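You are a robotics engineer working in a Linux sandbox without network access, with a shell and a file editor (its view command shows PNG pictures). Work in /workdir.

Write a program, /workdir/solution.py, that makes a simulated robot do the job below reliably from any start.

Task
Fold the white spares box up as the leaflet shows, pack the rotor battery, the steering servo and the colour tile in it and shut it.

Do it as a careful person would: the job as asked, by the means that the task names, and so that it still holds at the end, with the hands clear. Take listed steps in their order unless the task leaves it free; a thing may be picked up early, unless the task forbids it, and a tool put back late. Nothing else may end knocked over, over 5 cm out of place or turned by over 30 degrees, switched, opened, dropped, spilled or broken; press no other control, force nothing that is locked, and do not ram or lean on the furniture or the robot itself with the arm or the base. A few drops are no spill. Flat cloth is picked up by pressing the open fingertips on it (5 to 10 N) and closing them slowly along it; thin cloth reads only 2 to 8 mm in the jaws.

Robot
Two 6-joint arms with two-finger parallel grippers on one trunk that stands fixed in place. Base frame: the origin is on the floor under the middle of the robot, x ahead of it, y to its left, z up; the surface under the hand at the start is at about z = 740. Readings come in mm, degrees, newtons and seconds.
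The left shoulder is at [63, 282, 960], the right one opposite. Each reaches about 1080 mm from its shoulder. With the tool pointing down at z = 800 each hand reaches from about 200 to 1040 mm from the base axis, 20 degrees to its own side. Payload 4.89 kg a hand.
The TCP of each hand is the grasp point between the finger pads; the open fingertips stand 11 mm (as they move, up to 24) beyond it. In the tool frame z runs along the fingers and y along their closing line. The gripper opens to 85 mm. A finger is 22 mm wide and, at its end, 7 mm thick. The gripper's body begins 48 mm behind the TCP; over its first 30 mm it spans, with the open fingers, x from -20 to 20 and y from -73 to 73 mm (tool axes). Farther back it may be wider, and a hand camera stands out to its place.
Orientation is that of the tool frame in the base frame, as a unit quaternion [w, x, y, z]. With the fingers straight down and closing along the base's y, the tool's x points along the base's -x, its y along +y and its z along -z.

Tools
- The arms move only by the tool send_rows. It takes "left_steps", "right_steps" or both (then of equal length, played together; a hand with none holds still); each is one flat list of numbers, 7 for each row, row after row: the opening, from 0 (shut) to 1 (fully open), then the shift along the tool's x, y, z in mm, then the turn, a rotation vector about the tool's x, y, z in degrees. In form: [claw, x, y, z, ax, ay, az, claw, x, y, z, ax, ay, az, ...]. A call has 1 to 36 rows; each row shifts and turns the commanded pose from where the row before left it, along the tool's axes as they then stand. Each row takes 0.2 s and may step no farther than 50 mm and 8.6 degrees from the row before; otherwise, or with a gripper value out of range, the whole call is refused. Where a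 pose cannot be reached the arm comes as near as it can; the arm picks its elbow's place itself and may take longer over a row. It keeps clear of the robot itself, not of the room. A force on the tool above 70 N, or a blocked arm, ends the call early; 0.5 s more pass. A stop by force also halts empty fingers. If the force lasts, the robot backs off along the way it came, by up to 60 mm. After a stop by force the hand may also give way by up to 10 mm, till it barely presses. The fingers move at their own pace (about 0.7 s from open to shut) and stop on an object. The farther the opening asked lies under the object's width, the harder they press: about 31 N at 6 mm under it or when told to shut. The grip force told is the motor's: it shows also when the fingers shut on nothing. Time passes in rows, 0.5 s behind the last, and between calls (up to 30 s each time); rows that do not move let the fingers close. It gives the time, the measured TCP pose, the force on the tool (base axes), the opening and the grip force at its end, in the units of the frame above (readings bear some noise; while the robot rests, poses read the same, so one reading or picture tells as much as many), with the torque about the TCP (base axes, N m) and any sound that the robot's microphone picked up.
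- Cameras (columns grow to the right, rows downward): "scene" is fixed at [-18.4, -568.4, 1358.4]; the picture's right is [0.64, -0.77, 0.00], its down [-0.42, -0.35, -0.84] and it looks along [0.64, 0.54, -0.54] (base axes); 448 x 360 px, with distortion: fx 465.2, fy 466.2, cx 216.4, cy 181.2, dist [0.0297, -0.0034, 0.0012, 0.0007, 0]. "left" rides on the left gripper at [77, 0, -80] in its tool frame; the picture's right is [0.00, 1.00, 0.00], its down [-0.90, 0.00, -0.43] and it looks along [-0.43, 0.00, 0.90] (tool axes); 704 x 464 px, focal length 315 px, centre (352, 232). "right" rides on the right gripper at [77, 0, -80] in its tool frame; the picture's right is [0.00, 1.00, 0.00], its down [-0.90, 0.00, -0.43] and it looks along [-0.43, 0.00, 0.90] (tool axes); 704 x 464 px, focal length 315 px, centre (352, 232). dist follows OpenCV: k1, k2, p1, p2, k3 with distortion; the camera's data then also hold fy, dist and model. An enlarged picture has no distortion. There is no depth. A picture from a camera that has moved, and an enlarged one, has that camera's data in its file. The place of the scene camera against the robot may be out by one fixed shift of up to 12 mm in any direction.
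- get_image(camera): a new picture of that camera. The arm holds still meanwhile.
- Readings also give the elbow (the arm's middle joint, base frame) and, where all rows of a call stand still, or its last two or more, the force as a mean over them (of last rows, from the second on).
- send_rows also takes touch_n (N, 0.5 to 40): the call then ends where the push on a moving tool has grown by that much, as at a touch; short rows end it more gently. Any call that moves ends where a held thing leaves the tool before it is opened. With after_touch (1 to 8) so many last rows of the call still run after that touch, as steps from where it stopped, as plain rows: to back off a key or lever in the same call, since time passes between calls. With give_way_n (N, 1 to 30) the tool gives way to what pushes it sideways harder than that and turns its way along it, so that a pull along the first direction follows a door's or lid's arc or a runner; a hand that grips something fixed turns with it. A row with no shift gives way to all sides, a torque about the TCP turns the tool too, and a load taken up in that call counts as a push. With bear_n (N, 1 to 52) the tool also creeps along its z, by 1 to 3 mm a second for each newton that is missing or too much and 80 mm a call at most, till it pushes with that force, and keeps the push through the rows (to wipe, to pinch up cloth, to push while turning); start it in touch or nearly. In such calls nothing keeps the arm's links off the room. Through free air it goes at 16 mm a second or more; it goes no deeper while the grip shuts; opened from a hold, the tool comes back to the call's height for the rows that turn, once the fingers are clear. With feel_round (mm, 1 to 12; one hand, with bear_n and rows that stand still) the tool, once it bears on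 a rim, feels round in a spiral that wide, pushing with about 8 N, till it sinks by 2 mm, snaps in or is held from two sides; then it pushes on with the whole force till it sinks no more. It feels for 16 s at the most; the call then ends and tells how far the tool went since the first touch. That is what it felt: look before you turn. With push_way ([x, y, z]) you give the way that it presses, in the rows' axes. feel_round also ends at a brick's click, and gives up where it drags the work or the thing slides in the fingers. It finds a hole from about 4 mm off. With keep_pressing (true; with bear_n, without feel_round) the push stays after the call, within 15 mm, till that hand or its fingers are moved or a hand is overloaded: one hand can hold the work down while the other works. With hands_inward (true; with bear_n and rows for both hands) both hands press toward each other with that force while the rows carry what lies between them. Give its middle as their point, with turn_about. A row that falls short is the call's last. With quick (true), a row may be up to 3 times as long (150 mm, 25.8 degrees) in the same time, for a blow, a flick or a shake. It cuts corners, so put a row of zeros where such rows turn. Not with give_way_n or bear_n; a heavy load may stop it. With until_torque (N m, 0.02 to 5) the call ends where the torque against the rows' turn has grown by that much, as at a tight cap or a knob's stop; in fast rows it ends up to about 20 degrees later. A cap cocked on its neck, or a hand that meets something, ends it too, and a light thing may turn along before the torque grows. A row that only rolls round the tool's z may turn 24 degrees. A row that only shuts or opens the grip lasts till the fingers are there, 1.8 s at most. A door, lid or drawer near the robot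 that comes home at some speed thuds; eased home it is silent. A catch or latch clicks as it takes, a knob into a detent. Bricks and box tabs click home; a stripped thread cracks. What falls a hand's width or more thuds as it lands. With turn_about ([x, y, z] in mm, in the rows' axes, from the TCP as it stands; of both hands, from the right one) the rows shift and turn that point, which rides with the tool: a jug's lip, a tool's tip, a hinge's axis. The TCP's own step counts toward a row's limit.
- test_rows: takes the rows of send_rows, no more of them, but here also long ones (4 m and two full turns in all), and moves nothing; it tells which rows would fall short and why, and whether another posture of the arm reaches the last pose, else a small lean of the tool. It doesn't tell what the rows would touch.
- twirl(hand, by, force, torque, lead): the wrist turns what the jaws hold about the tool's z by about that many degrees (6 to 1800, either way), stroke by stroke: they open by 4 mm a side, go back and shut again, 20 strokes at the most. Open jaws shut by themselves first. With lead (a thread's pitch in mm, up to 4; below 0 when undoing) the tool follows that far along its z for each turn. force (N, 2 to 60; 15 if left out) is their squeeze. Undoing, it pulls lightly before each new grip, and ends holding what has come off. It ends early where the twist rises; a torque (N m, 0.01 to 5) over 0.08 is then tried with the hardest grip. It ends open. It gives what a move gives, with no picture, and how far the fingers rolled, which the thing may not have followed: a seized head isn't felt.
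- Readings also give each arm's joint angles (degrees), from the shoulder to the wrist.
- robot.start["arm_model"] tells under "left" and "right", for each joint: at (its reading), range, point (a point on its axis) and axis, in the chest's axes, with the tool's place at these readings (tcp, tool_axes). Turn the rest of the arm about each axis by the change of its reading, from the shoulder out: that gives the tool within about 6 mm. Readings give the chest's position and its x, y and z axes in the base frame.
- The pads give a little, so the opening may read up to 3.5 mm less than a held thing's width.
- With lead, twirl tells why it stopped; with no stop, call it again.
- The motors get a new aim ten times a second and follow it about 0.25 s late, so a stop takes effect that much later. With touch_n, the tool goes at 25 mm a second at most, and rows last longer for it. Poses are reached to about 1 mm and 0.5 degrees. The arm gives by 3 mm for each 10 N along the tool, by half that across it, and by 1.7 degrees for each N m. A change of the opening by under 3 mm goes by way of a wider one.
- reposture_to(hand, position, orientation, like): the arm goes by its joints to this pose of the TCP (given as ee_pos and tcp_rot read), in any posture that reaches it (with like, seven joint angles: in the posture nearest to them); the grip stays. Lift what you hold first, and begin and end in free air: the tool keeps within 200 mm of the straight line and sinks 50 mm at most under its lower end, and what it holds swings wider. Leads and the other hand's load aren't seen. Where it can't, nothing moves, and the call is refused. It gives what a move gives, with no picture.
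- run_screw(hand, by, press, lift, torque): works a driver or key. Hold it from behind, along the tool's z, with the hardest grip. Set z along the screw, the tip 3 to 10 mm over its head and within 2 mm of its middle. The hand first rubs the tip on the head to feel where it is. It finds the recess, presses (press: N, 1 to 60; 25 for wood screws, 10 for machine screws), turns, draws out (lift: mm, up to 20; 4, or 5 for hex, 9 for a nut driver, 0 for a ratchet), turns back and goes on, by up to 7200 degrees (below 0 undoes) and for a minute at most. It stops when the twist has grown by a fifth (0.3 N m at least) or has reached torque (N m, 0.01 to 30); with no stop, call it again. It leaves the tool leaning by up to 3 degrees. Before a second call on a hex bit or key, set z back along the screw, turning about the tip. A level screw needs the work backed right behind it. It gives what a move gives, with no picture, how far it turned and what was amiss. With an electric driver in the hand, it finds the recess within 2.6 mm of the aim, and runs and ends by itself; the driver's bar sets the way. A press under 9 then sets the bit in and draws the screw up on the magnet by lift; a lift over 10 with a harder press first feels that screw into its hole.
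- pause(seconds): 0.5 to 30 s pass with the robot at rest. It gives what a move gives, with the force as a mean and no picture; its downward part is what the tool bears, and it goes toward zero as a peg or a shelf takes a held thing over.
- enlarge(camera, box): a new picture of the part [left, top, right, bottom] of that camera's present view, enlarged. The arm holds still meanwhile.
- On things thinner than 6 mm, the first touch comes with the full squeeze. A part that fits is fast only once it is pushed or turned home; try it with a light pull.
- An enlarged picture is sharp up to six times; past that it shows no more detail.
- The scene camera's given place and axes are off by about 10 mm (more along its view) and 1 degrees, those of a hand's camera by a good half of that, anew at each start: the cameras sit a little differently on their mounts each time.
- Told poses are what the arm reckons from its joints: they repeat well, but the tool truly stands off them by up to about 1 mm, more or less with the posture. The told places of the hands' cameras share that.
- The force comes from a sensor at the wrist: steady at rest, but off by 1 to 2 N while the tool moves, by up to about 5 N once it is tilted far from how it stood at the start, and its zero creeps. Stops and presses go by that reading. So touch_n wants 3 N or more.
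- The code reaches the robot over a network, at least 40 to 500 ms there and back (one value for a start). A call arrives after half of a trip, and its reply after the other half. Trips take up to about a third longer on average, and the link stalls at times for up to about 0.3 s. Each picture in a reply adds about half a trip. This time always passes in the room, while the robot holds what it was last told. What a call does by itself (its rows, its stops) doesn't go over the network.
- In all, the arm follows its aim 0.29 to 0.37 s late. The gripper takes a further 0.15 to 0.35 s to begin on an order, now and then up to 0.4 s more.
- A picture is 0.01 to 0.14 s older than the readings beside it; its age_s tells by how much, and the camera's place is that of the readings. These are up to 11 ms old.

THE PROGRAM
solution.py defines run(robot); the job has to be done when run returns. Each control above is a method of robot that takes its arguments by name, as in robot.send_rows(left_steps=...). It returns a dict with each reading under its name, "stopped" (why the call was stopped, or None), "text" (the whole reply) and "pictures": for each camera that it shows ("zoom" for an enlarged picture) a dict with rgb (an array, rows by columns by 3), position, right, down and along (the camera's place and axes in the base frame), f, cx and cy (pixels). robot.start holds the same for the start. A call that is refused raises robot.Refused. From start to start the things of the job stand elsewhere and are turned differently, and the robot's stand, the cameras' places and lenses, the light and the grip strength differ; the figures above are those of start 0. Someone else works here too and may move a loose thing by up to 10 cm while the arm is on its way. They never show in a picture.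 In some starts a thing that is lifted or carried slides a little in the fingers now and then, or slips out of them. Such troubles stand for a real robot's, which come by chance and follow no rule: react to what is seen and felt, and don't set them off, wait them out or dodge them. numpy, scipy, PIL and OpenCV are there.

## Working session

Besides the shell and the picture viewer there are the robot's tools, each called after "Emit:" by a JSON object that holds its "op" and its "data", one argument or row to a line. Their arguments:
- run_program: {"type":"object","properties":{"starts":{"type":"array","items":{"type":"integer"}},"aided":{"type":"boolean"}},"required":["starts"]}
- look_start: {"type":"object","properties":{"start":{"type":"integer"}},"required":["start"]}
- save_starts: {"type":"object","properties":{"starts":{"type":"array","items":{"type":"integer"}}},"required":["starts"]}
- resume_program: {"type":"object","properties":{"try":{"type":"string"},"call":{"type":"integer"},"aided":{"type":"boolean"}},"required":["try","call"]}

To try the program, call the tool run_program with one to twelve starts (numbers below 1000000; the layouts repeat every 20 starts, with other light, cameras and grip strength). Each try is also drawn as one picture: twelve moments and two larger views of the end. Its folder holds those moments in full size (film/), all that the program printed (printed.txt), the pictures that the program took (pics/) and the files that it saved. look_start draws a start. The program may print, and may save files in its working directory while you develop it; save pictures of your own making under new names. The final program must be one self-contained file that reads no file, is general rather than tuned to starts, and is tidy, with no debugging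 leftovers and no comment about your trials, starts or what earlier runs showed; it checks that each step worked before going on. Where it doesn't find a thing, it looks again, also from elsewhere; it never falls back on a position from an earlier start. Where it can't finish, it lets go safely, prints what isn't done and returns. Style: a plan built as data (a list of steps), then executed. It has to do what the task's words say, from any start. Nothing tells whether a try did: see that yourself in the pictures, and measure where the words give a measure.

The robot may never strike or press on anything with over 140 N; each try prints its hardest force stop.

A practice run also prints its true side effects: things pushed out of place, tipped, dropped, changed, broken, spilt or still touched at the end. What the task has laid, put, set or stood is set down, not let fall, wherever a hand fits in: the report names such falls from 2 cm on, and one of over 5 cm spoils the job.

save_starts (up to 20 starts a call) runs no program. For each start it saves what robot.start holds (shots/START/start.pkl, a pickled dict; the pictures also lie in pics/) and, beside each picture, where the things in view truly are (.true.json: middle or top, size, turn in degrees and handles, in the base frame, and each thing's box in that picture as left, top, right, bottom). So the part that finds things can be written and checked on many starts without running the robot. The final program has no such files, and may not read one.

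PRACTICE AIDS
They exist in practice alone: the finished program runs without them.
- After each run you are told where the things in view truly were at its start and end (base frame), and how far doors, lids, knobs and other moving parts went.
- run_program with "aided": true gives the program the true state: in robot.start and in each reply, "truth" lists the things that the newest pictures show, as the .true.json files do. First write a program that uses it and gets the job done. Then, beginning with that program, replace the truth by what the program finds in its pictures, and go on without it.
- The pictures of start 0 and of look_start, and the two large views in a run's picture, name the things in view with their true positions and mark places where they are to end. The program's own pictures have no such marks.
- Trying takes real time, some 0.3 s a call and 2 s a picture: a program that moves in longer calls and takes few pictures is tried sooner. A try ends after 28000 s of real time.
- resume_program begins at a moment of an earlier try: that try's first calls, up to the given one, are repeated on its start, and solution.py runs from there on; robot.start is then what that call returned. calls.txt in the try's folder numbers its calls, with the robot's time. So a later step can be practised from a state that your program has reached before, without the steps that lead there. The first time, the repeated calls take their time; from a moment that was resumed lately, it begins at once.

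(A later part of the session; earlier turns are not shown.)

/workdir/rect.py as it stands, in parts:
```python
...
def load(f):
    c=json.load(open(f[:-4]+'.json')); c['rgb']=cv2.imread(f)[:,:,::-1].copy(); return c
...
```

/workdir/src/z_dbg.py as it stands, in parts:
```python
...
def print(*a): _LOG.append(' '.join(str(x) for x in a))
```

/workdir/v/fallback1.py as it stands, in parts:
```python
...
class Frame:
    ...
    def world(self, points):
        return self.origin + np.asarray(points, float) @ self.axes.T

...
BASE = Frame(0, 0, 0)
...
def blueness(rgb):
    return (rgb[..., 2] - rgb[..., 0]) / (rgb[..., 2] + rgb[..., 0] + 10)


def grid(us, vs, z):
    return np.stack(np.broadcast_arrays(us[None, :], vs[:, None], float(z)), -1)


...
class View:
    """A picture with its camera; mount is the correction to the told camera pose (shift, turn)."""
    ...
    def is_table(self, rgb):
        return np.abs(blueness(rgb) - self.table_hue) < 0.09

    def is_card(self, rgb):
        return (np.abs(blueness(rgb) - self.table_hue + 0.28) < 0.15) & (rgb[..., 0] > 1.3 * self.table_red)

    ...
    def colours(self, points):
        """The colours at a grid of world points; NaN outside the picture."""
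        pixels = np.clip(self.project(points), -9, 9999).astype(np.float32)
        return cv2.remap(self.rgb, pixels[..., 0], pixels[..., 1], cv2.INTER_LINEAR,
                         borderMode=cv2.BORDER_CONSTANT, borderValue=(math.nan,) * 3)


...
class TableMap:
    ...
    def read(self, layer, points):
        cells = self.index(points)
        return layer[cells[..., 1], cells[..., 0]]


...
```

View /tmp/m.png

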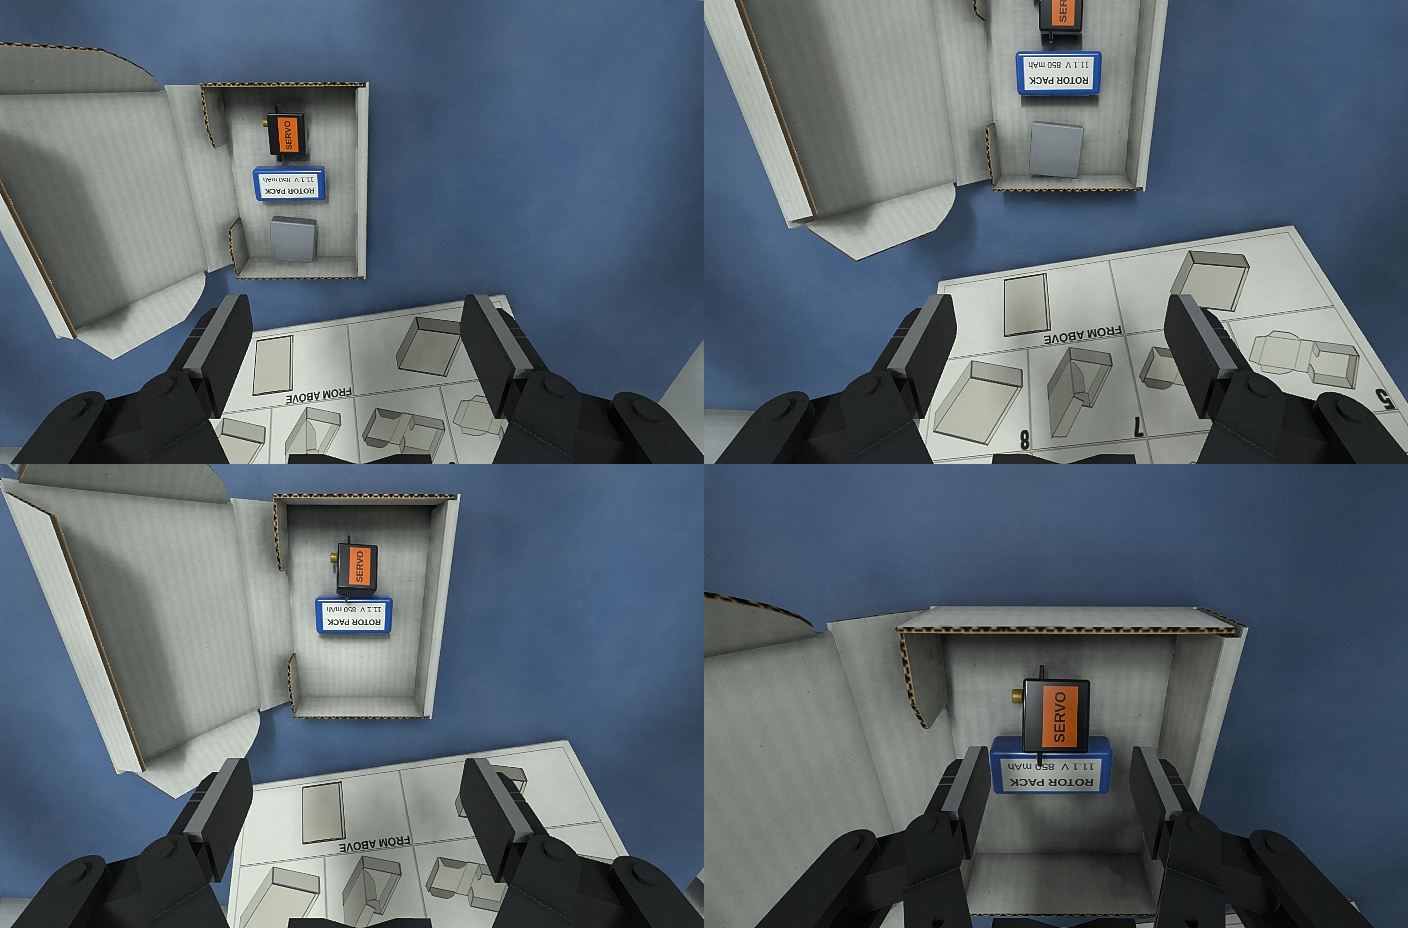

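```bash
cd /workdir; cat > v/t9.py <<'EOF'
exec(open('v/t2.py').read().split("if __name__")[0])
import pickle
for f in ('340','342'):
    v=View(load(f'runs/042_start44/pics/{f}_left.png'))
    xs,ys=np.arange(540-45,540+45.,4),np.arange(-23-1,-23+1.)
    rgb=v.colours(BASE.world(grid(xs,ys,20))); print(round(v.table_hue,2),round(v.card_hue,2),v.table_red,(blueness(rgb)[0]-v.card_hue).round(2))
# spread of the card's own hue, and table-card distance, over many starts
for r in sorted(glob.glob('runs/039_*')):
    fs=sorted(glob.glob(r+'/pics/*_left.png'))[-5]
    v=View(load(fs)); h=blueness(cv2.blur(v.rgb,(3,3))); c=cv2.erode(v.is_card(v.rgb).astype(np.uint8),np.ones((9,9)))>0
    print(r[-2:],round(v.table_hue-v.card_hue,2),np.percentile(h[c]-v.card_hue,[1,10,90,99]).round(3), np.percentile(h[cv2.erode(v.is_table(v.rgb).astype(np.uint8),np.ones((5,5)))>0]-v.table_hue,[1,99]).round(3))
EOF
python3 v/t9.py
```

```text
0.26 -0.0 66.0 [0.02 0.01 0.01 0.   0.02 0.05 0.04 0.05 0.05 0.05 0.06 0.05 0.05 0.05 0.05 0.05 0.06 0.04 0.01 0.01 0.   0.   0.01]
0.26 -0.01 63.0 [ 0.52  0.02  0.02  0.    0.01  0.01  0.02  0.05  0.05  0.06  0.05  0.05  0.05  0.05  0.05  0.05  0.05  0.05  0.04  0.01  0.01 -0.   -0.14]
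26 0.27 [-0.03 -0.01  0.01  0.02] [-0.04  0.03]
27 0.27 [-0.03 -0.01  0.01  0.01] [-0.06  0.03]
31 0.26 [-0.03 -0.01  0.01  0.01] [-0.05  0.03]
32 0.26 [-0.03 -0.01  0.01  0.01] [-0.05  0.03]
33 0.26 [-0.03 -0.01  0.01  0.01] [-0.05  0.03]
34 0.27 [-0.03 -0.01  0.    0.03] [-0.06  0.03]
35 0.27 [-0.03 -0.01  0.01  0.01] [-0.06  0.03]
37 0.26 [-0.03 -0.01  0.    0.01] [-0.05  0.03]
39 0.26 [-0.03 -0.01  0.    0.03] [-0.05  0.03]
44 0.26 [-0.03 -0.01  0.01  0.01] [-0.05  0.03]
58 0.27 [-0.03 -0.01  0.01  0.01] [-0.05  0.03]
```

```bash
cd /workdir; ls; wc -l src/*.py
```

```text
build.py
e.py
ed.py
geo.py
lg.sh
lib.py
mont.py
pics
prim.py
rect.py
runs
shots
show.py
solution.py
src
start0
v
  161 src/a_base.py
  277 src/b_vision.py
  110 src/c_arms.py
  378 src/d_job.py
  411 src/e_steps.py
   89 src/z_dbg.py
 1426 total
```

```bash
cd /workdir; cat src/a_base.py src/b_vision.py
```

```text
"""Fold a mailer box from its flat blank, pack three spares in it and shut it.

Box frame: the origin lies on the table under the middle of the box's floor,
v points to the front wall, u along the front wall away from the robot, z up.
Lengths are in mm, angles in degrees and forces in newtons.
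"""
import math
from collections import namedtuple

import cv2
import numpy as np
from scipy.optimize import least_squares
from scipy.spatial.transform import Rotation

HANDS = ('left', 'right')
U, V, Z = np.eye(3)
TABLE_Z = 740.0


class Trouble(Exception):
    """A step did not come out as it should."""


def require(condition, complaint):
    if not condition:
        raise Trouble(complaint)


def sind(a):
    return np.sin(np.radians(a))


def cosd(a):
    return np.cos(np.radians(a))


def turn(axis, degrees):
    return Rotation.from_rotvec(np.asarray(axis, float) * np.radians(degrees)).as_matrix()


def wrap(angle, period=360):
    return (angle + period / 2) % period - period / 2


def point(u, v, z=0.0):
    return np.array([u, v, z], float)


def at_height(p, z):
    return point(p[0], p[1], z)


class Frame:
    """A place and a heading on the table."""

    def __init__(self, x, y, yaw):
        self.x, self.y, self.yaw = float(x), float(y), float(yaw)
        self.origin = point(x, y, TABLE_Z)
        self.axes = turn(Z, yaw)

    def world(self, points):
        return self.origin + np.asarray(points, float) @ self.axes.T

    def local(self, points):
        return (np.asarray(points, float) - self.origin) @ self.axes

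    def moved(self, du, dv, dyaw=0.0):
        x, y, _ = self.world((du, dv, 0))
        return Frame(x, y, self.yaw + dyaw)

    def toward(self, other, share):
        return Frame(*(np.array([self.x, self.y, self.yaw]) * (1 - share)
                       + np.array([other.x, other.y, other.yaw]) * share))

    def gap(self, other):
        """About how far the two frames put the same thing apart."""
        return math.hypot(self.x - other.x, self.y - other.y) + 2 * abs(self.yaw - other.yaw)


BASE = Frame(0, 0, 0)


# ---------------------------------------------------------------- the box

CARD = 3.0
WALL_HEIGHT = 50.0
SPRUNG_LID = 8.0


class Panel(namedtuple('Panel', 'hinge out up length cut')):
    """A panel that lies along out when flat and along up when folded square.

    cut gives the ends of a cut edge of it, each as (from the hinge, along the hinge).
    """

    def along(self, angle):
        return cosd(angle) * self.out + sind(angle) * self.up

    def outside(self, angle):
        return self.along(angle - 90)

    def face(self, angle, radius):
        return self.hinge + radius * self.along(angle) + CARD / 2 * self.outside(angle)

    def cut_edge(self, angle):
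        radius, aside = np.linspace(*self.cut, 40).T
        return self.hinge + np.outer(radius, self.along(angle)) + np.outer(aside, np.abs(np.cross(self.out, self.up)))


FAR, NEAR, FRONT, BACK = 1, -1, 1, -1
SIDES = {s: Panel(point(96.5 * s, -25, 1.5), s * U, Z, 45.5, ((46, -40), (46, 20))) for s in (FAR, NEAR)}
EARS = {(s, e): Panel(point(96.5 * s, 68.4 * e, 24), e * V, -s * U, 54, ((12, 21.7), (34, 21.7)))
        for s in (FAR, NEAR) for e in (FRONT, BACK)}
WINGS = {s: Panel(point(92 * s, -203, 1.5), s * U, Z, 39, ((38.6, -22), (38.6, 30))) for s in (FAR, NEAR)}
FLAP = Panel(point(0, -251.7, 1.5), -V, Z, 38.5, ((37.8, -65), (37.8, 65)))
FRONT_WALL = Panel(point(0, 71.5, 1.5), V, Z, 47.1, None)
BACK_WALL = Panel(point(0, -71.5, 1.5), -V, Z, 47.1, None)


def lid_panel(wall, lid):
    """The lid's frame with the back wall and the lid at these angles: hinge, length axis, inner normal."""
    hinge = BACK_WALL.hinge + BACK_WALL.length * BACK_WALL.along(wall)
    return hinge, BACK_WALL.along(wall + lid), BACK_WALL.along(wall + lid + 90)


def raised_wing(side, wall, lid):
    """A wing with the lid off the table; its hinge point is 92 mm along the lid."""
    hinge, along, inward = lid_panel(wall, lid)
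    return Panel(hinge + 92 * along + 92 * side * U, side * U, inward, 39, None)


# Edges of the half with u > 0 that show against the table, from front to back: (height, start, end).
EDGES = {
    'flat front': [(3, (0, 169.9), (32, 169.9)), (3, (38, 172.8), (67, 172.8)), (3, (73, 169.8), (88, 169.8)),
                   (3, (90.3, 167.5), (92.7, 131.5))],
    'flat sides': [(3, (101, 127.7), (129, 127.7)), (3, (131.7, 125.6), (139.5, 109.6)),
                   (3, (140.5, 104), (140.5, 73)), (3, (142.5, 65), (142.5, -65)),
                   (3, (140.7, -72), (140.7, -100)), (3, (140.1, -103.6), (132.1, -120.1)),
                   (3, (130, -122.4), (114, -122.4))],
    'flat wings': [(3, (130.6, -171), (130.6, -227)), (3, (128.9, -230), (95.9, -242.7))],
    'flat flap': [(3, (86.1, -253.7), (76, -287.6)), (3, (73, -289.5), (0, -289.5))],
    'front rim': [(50, (0, 71.7), (90, 71.7))],
    'side rims': [(47.5, (97, 60), (97, -60))],
}
BLANK = ('flat front', 'flat sides', 'flat wings', 'flat flap')
HALF_OUTLINE = [(0, 172), (90, 172), (95, 128), (131, 128), (141, 107), (142, -102), (131, -122), (95, -123),
                (118, -142), (131, -167), (131, -229), (92, -245), (86, -251), (75, -290), (0, -290)]
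OUTLINE = np.array([point(u, v) for u, v in HALF_OUTLINE] + [point(-u, v) for u, v in HALF_OUTLINE[-2:0:-1]])


def edge_points(names, spacing=5.0):
    """Points along the named edges of both halves, with their outward normals."""
    points, normals = [], []
    for z, a, b in (edge for name in names for edge in EDGES[name]):
        a, b = point(*a, z), point(*b, z)
        length = np.linalg.norm(b - a)
        count = max(2, round(length / spacing))
        for mirror in ((1, 1, 1), (-1, 1, 1)):
            points += [(a + (b - a) * (k + 0.5) / count) * mirror for k in range(count)]
            normals += [np.cross(Z, b - a) / length * mirror] * count
    return np.array(points), np.array(normals)


# ---------------------------------------------------------------- seeing

def blueness(rgb):
    return (rgb[..., 2] - rgb[..., 0]) / (rgb[..., 2] + rgb[..., 0] + 10)


def grid(us, vs, z):
    return np.stack(np.broadcast_arrays(us[None, :], vs[:, None], float(z)), -1)


def disc(radius):
    return cv2.getStructuringElement(cv2.MORPH_ELLIPSE, (2 * radius + 1, 2 * radius + 1))


class View:
    """A picture with its camera; mount is the correction to the told camera pose (shift, turn)."""

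    def __init__(self, picture, mount=None):
        self.picture = picture
        self.rgb = np.asarray(picture['rgb'], np.float32)
        self.mount = np.zeros(6) if mount is None else mount
        sample = self.rgb[::3, ::3]
        hue = blueness(sample)
        table = (hue > 0.12) & (hue < 0.42)
        self.table_hue, self.table_red = (np.median(hue[table]), np.median(sample[table][:, 0])) if table.any() else (0.2, 60)
        card = self.is_card(sample)
        self.card_hue = np.median(hue[card]) if card.any() else self.table_hue - 0.25

    def is_table(self, rgb):
        return np.abs(blueness(rgb) - self.table_hue) < 0.09

    def is_card(self, rgb):
        return (np.abs(blueness(rgb) - self.table_hue + 0.28) < 0.15) & (rgb[..., 0] > 1.3 * self.table_red)

    def camera(self):
        told = np.array([self.picture[k] for k in ('right', 'down', 'along')], float).T
        axes = told @ Rotation.from_rotvec(np.radians(self.mount[3:])).as_matrix()
        return np.array(self.picture['position'], float) + told @ self.mount[:3], axes

    def project(self, points):
        place, axes = self.camera()
        q = (points - place) @ axes
        depth = np.maximum(q[..., 2], 1e-3)
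        x, y = q[..., 0] / depth, q[..., 1] / depth
        pic = self.picture
        if pic.get('dist') is not None:
            k1, k2, p1, p2, k3 = pic['dist']
            r2 = np.minimum(x * x + y * y, 2.0)
            k = 1 + r2 * (k1 + r2 * (k2 + r2 * k3))
            x, y = (x * k + 2 * p1 * x * y + p2 * (r2 + 2 * x * x),
                    y * k + 2 * p2 * x * y + p1 * (r2 + 2 * y * y))
        return np.stack([pic['cx'] + pic['f'] * x - 0.5, pic['cy'] + (pic.get('fy') or pic['f']) * y - 0.5], -1)

    def unproject(self, pixels, heights):
        """Where the rays of a hand camera's pixels are at these heights over the table."""
        place, axes = self.camera()
        pic = self.picture
        rays = np.c_[(pixels + 0.5 - (pic['cx'], pic['cy'])) / pic['f'], np.ones(len(pixels))] @ axes.T
        return place + rays * ((TABLE_Z + heights - place[2]) / rays[:, 2])[:, None]

    def colours(self, points):
        """The colours at a grid of world points; NaN outside the picture."""
        pixels = np.clip(self.project(points), -9, 9999).astype(np.float32)
        return cv2.remap(self.rgb, pixels[..., 0], pixels[..., 1], cv2.INTER_LINEAR,
                         borderMode=cv2.BORDER_CONSTANT, borderValue=(math.nan,) * 3)


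def match_box(view, guess, names, shift, swing, cell=3.0, aside=7.0):
    """Searches round the guess for the pose with card inside and table outside the named edges."""
    points, normals = edge_points(names, 9.0)
    n, middle = int(shift / cell), int((shift + 330) / cell)
    axis = np.arange(-middle, middle + 1) * cell
    layers = {}
    for z in set(points[:, 2]):
        rgb = view.colours(guess.world(grid(axis, axis, z)))
        layers[z] = view.is_card(rgb), view.is_table(rgb)
    best = (-1.0, guess)
    for yaw in sorted(np.arange(-swing, swing + 1, 2.0), key=abs):
        inner, outer = (np.rint((points + sign * aside * normals) @ turn(Z, yaw).T / cell).astype(int) + middle - n
                        for sign in (-1, 1))
        score = np.zeros((2 * n + 1, 2 * n + 1), np.float32)
        for z, (i, j, _), (k, m, _) in zip(points[:, 2], inner, outer):
            card, table = layers[z]
            score += card[j:j + 2 * n + 1, i:i + 2 * n + 1] & table[m:m + 2 * n + 1, k:k + 2 * n + 1]
        score = cv2.GaussianBlur(score, (0, 0), 1.2) / len(points)
        row, column = np.unravel_index(score.argmax(), score.shape)
        if score[row, column] > best[0]:
            best = (score[row, column], guess.moved((column - n) * cell, (row - n) * cell, yaw))
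    return best


def find_edges(view, frame, points, normals, reach):
    """Seeks the step from card to table near each point; gives the pixels and the points that have one."""
    step, half = 0.25, 10
    along = np.arange(-reach - 2 * half * step, reach + 2 * half * step + 1e-6, step)
    rgb = view.colours(frame.world(points[:, None] + along[None, :, None] * normals[:, None]))
    seen = np.isfinite(rgb).all((1, 2))
    rgb = np.nan_to_num(rgb)
    fall = -np.gradient(cv2.GaussianBlur(rgb[..., 0], (19, 1), 3), axis=1)
    smooth = cv2.blur(rgb, (half + 1, 1))
    inner, outer = np.roll(smooth, half + 3, 1), np.roll(smooth, -half - 3, 1)
    fits = (blueness(outer) - blueness(inner) > 0.12) & (inner[..., 0] > 1.3 * outer[..., 0] + 5)
    score = (fall * fits)[:, 2 * half:-2 * half]
    best = score.argmax(1) + 2 * half
    a, b, c = (fall[np.arange(len(points)), best + k] for k in (-1, 0, 1))
    found = seen & (score.max(1) > 0) & (b >= a) & (b >= c)
    shift = along[best] + step * (a - c) / (2 * np.minimum(a - 2 * b + c, -1e-6))
    return view.project(frame.world(points + shift[:, None] * normals))[found], points[found], normals[found]


def edge_errors(view, frame, pixels, points, normals):
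    """How far the found edges lie outside the modelled ones."""
    return ((frame.local(view.unproject(pixels, points[:, 2])) - points) * normals).sum(1)


def fit_box(views, guess, names, mounts=()):
    """Fits the box's pose, and the given camera mounts in place, to the edges in the views.

    Gives None unless every view bears the result out both along and across the box.
    """
    points, normals = edge_points(names)

    def unpack(x):
        for k, mount in enumerate(mounts):
            mount[:] = x[3 + 6 * k:9 + 6 * k]
        return guess.moved(*x[:3])

    def errors(x):
        frame = unpack(x)
        return np.concatenate([edge_errors(view, frame, *edges) for view, edges in zip(views, found)] + [x * doubt])

    doubt = np.r_[0.02, 0.02, 0.05, [0.1, 0.1, 0.1, 1, 1, 1] * len(mounts)]
    x = np.concatenate([np.zeros(3), *mounts])
    for reach in (16, 8, 4, 2.5) if mounts else (9, 4, 2.5):
        found = [find_edges(view, unpack(x), points, normals, reach) for view in views]
        x = least_squares(errors, x, loss='soft_l1' if reach > 5 else 'cauchy', f_scale=reach / 5).x
    frame = unpack(x)
    tolerance = 4.5 if mounts else 2.0
    for view in views:
        edges = find_edges(view, frame, points, normals, tolerance + 1)
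        agreeing = np.abs(edges[2][np.abs(edge_errors(view, frame, *edges)) < tolerance])
        if min((agreeing[:, 0] > 0.8).sum(), (agreeing[:, 1] > 0.8).sum()) < 8:
            return None
    return frame


def edge_angle(view, frame, edge_at, angles):
    """The angle at which edge_at(angle) lies on the brown line of a cut edge, or None if at none."""
    rgb = view.colours(frame.world(np.array([edge_at(a) for a in angles])))
    brown = np.clip(view.card_hue - np.nan_to_num(blueness(rgb), nan=1.0), 0, 0.2).mean(1)
    best = brown.argmax()
    return float(angles[best]) if brown[best] > 0.03 + np.median(brown) else None


def outline_angle(view, frame, edge_at, angles):
    """The first angle at which edge_at(angle) no longer lies over the bare table: the panel stands at least so high."""
    bare = view.is_table(view.colours(frame.world(np.array([edge_at(a) for a in angles])))).mean(1)
    return float(angles[np.argmax(bare < 0.5)])


def table_shows(view, frame, us, vs, z=0.0):
    """Whether the bare table is seen through this patch of the box frame."""
    return view.is_table(view.colours(frame.world(grid(np.linspace(*us, 20), np.linspace(*vs, 20), z)))).mean() > 0.7


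def deep_blue(view, rgb):
    return blueness(rgb) > view.table_hue + 0.16


def bluer_than_card(view, rgb):
    return blueness(rgb) > view.card_hue + 0.14


def off_table(view, rgb):
    return np.abs(blueness(rgb) - view.table_hue) > 0.11


def orange(view, rgb):
    return (blueness(rgb) < view.card_hue - 0.3) & (np.abs(rgb[..., 1] / (rgb[..., 0] + 1) - 0.5) < 0.2)


def green(view, rgb):
    return rgb[..., 1] > 1.2 * np.maximum(rgb[..., 0], rgb[..., 2]) + 3


def coloured(view, rgb):
    """The tile's bright fields; a large blue patch is the battery."""
    _, labels, boxes, _ = cv2.connectedComponentsWithStats(deep_blue(view, rgb).astype(np.uint8))
    small = boxes[:, 2:4].max(1) < 24
    return green(view, rgb) | small[labels] | (blueness(rgb) < view.card_hue - 0.3)


def black(view, rgb):
    return (rgb.max(-1) < 0.9 * view.table_red) & (blueness(rgb) < view.table_hue - 0.1)


def grey(view, rgb):
    return (blueness(rgb) < view.table_hue - 0.1) & (rgb[..., 0] > 0.9 * view.table_red)


# A mark is a patch by which a spare is known: its colour, a colour that must show in it, its height,
# whether it covers the spare's sides too, its size and the widest gaps in it.
# The later marks are for other backgrounds and for a spare that has tipped over.
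Mark = namedtuple('Mark', 'colour telltale height solid size gaps', defaults=(4,))
Spare = namedtuple('Spare', 'name length width marks spot yaw')
BATTERY = Spare('rotor battery', 75, 35, (Mark(deep_blue, deep_blue, 19, True, (74, 34)),
                                          Mark(bluer_than_card, deep_blue, 19, True, (74, 34)),
                                          Mark(off_table, deep_blue, 19, True, (74, 34)),
                                          Mark(deep_blue, deep_blue, 34, True, (74, 20))), (0, -6), -90)
SERVO = Spare('steering servo', 54, 42, (Mark(orange, orange, 20, False, (35, 21)),
                                         Mark(black, black, 19, True, (44, 38))), (-53, -8), 0)
TILE = Spare('colour tile', 50, 50, (Mark(coloured, green, 18, False, (42, 42), 10),
                                     Mark(grey, grey, 17, True, (50, 50))), (53, -8), 0)
SPARES = (BATTERY, SERVO, TILE)


def find_mark(view, mark, around, span, bottom=0.0):
    """The place and long axis of the patch that fits the mark best within span of a place, or None."""
    xs, ys = (np.arange(c - span, c + span + 1.0) for c in (around.x, around.y))
    top = bottom + mark.height
    rgb = view.colours(BASE.world(grid(xs, ys, top)))
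    mask = cv2.medianBlur(mark.colour(view, rgb).astype(np.uint8), 3)
    _, labels, boxes, _ = cv2.connectedComponentsWithStats(cv2.dilate(mask, disc(mark.gaps // 2)))
    camera = BASE.local(view.camera()[0]) - (xs[0], ys[0], 0)
    best = (7.0, None)
    for label, (left, upper, width, height, area) in enumerate(boxes):
        window = np.s_[upper:upper + height, left:left + width]
        if label == 0 or area < 400 or max(width, height) > 130:
            continue
        patch = (labels[window] == label) & (mask[window] > 0)
        if (patch & mark.telltale(view, rgb[window])).sum() < 40:
            continue
        hull = (cv2.convexHull(cv2.findNonZero(patch.astype(np.uint8)))[:, 0] + (left, upper)).astype(np.float32)
        if mark.solid:
            foot = camera[:2] + (hull - camera[:2]) * (camera[2] - bottom - 2) / (camera[2] - top)
            area, hull = cv2.intersectConvexConvex(hull, foot.astype(np.float32))
            if area < 300:
                continue
        (x, y), (a, b), yaw = cv2.minAreaRect(hull)
        misfit = max(abs(max(a, b) + 1 - mark.size[0]), abs(min(a, b) + 1 - mark.size[1]))
        if misfit < best[0]:
            best = (misfit, Frame(xs[0] + x, ys[0] + y, wrap(yaw + 90 * (b > a), 180)))
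    return best[1]


class TableMap:
    """Where the table lies bare, and how far each place is from its rim and from what stands on it."""
    CELL = 3.0
    XS, YS = np.arange(100, 1100, CELL), np.arange(-750, 750, CELL)

    def __init__(self, views, box, spares):
        cells = BASE.world(grid(self.XS, self.YS, 0))
        bare = np.any([view.is_table(view.colours(cells)) for view in views], 0).astype(np.uint8)
        bare = cv2.morphologyEx(bare, cv2.MORPH_OPEN, np.ones((3, 3), np.uint8))
        loose = cv2.fillPoly(np.zeros_like(bare), [self.index(box.world(OUTLINE))], 1)
        for spare in spares:
            cv2.circle(loose, tuple(self.index(spare.origin).tolist()), int(42 / self.CELL), 1, -1)
        loose = cv2.dilate(loose, np.ones((5, 5), np.uint8))
        labels = cv2.connectedComponents(bare | loose)[1]
        bare &= labels == labels[tuple(self.index(box.origin)[::-1])]
        top = cv2.fillConvexPoly(np.zeros_like(bare), cv2.convexHull(cv2.findNonZero(bare)), 1)
        self.inside = self.distance(top) - self.distance(1 - top)
        taken = ((self.inside > 20) & (bare == 0) & (loose == 0)).astype(np.uint8)
        self.clear = self.distance(1 - cv2.morphologyEx(taken, cv2.MORPH_OPEN, np.ones((5, 5), np.uint8)))

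    def distance(self, mask):
        return cv2.distanceTransform(mask, cv2.DIST_L2, 5) * self.CELL

    def index(self, points):
        cells = np.rint((np.asarray(points)[..., :2] - (self.XS[0], self.YS[0])) / self.CELL)
        return np.clip(cells, 0, (len(self.XS) - 1, len(self.YS) - 1)).astype(np.int32)

    def read(self, layer, points):
        cells = self.index(points)
        return layer[cells[..., 1], cells[..., 0]]
```

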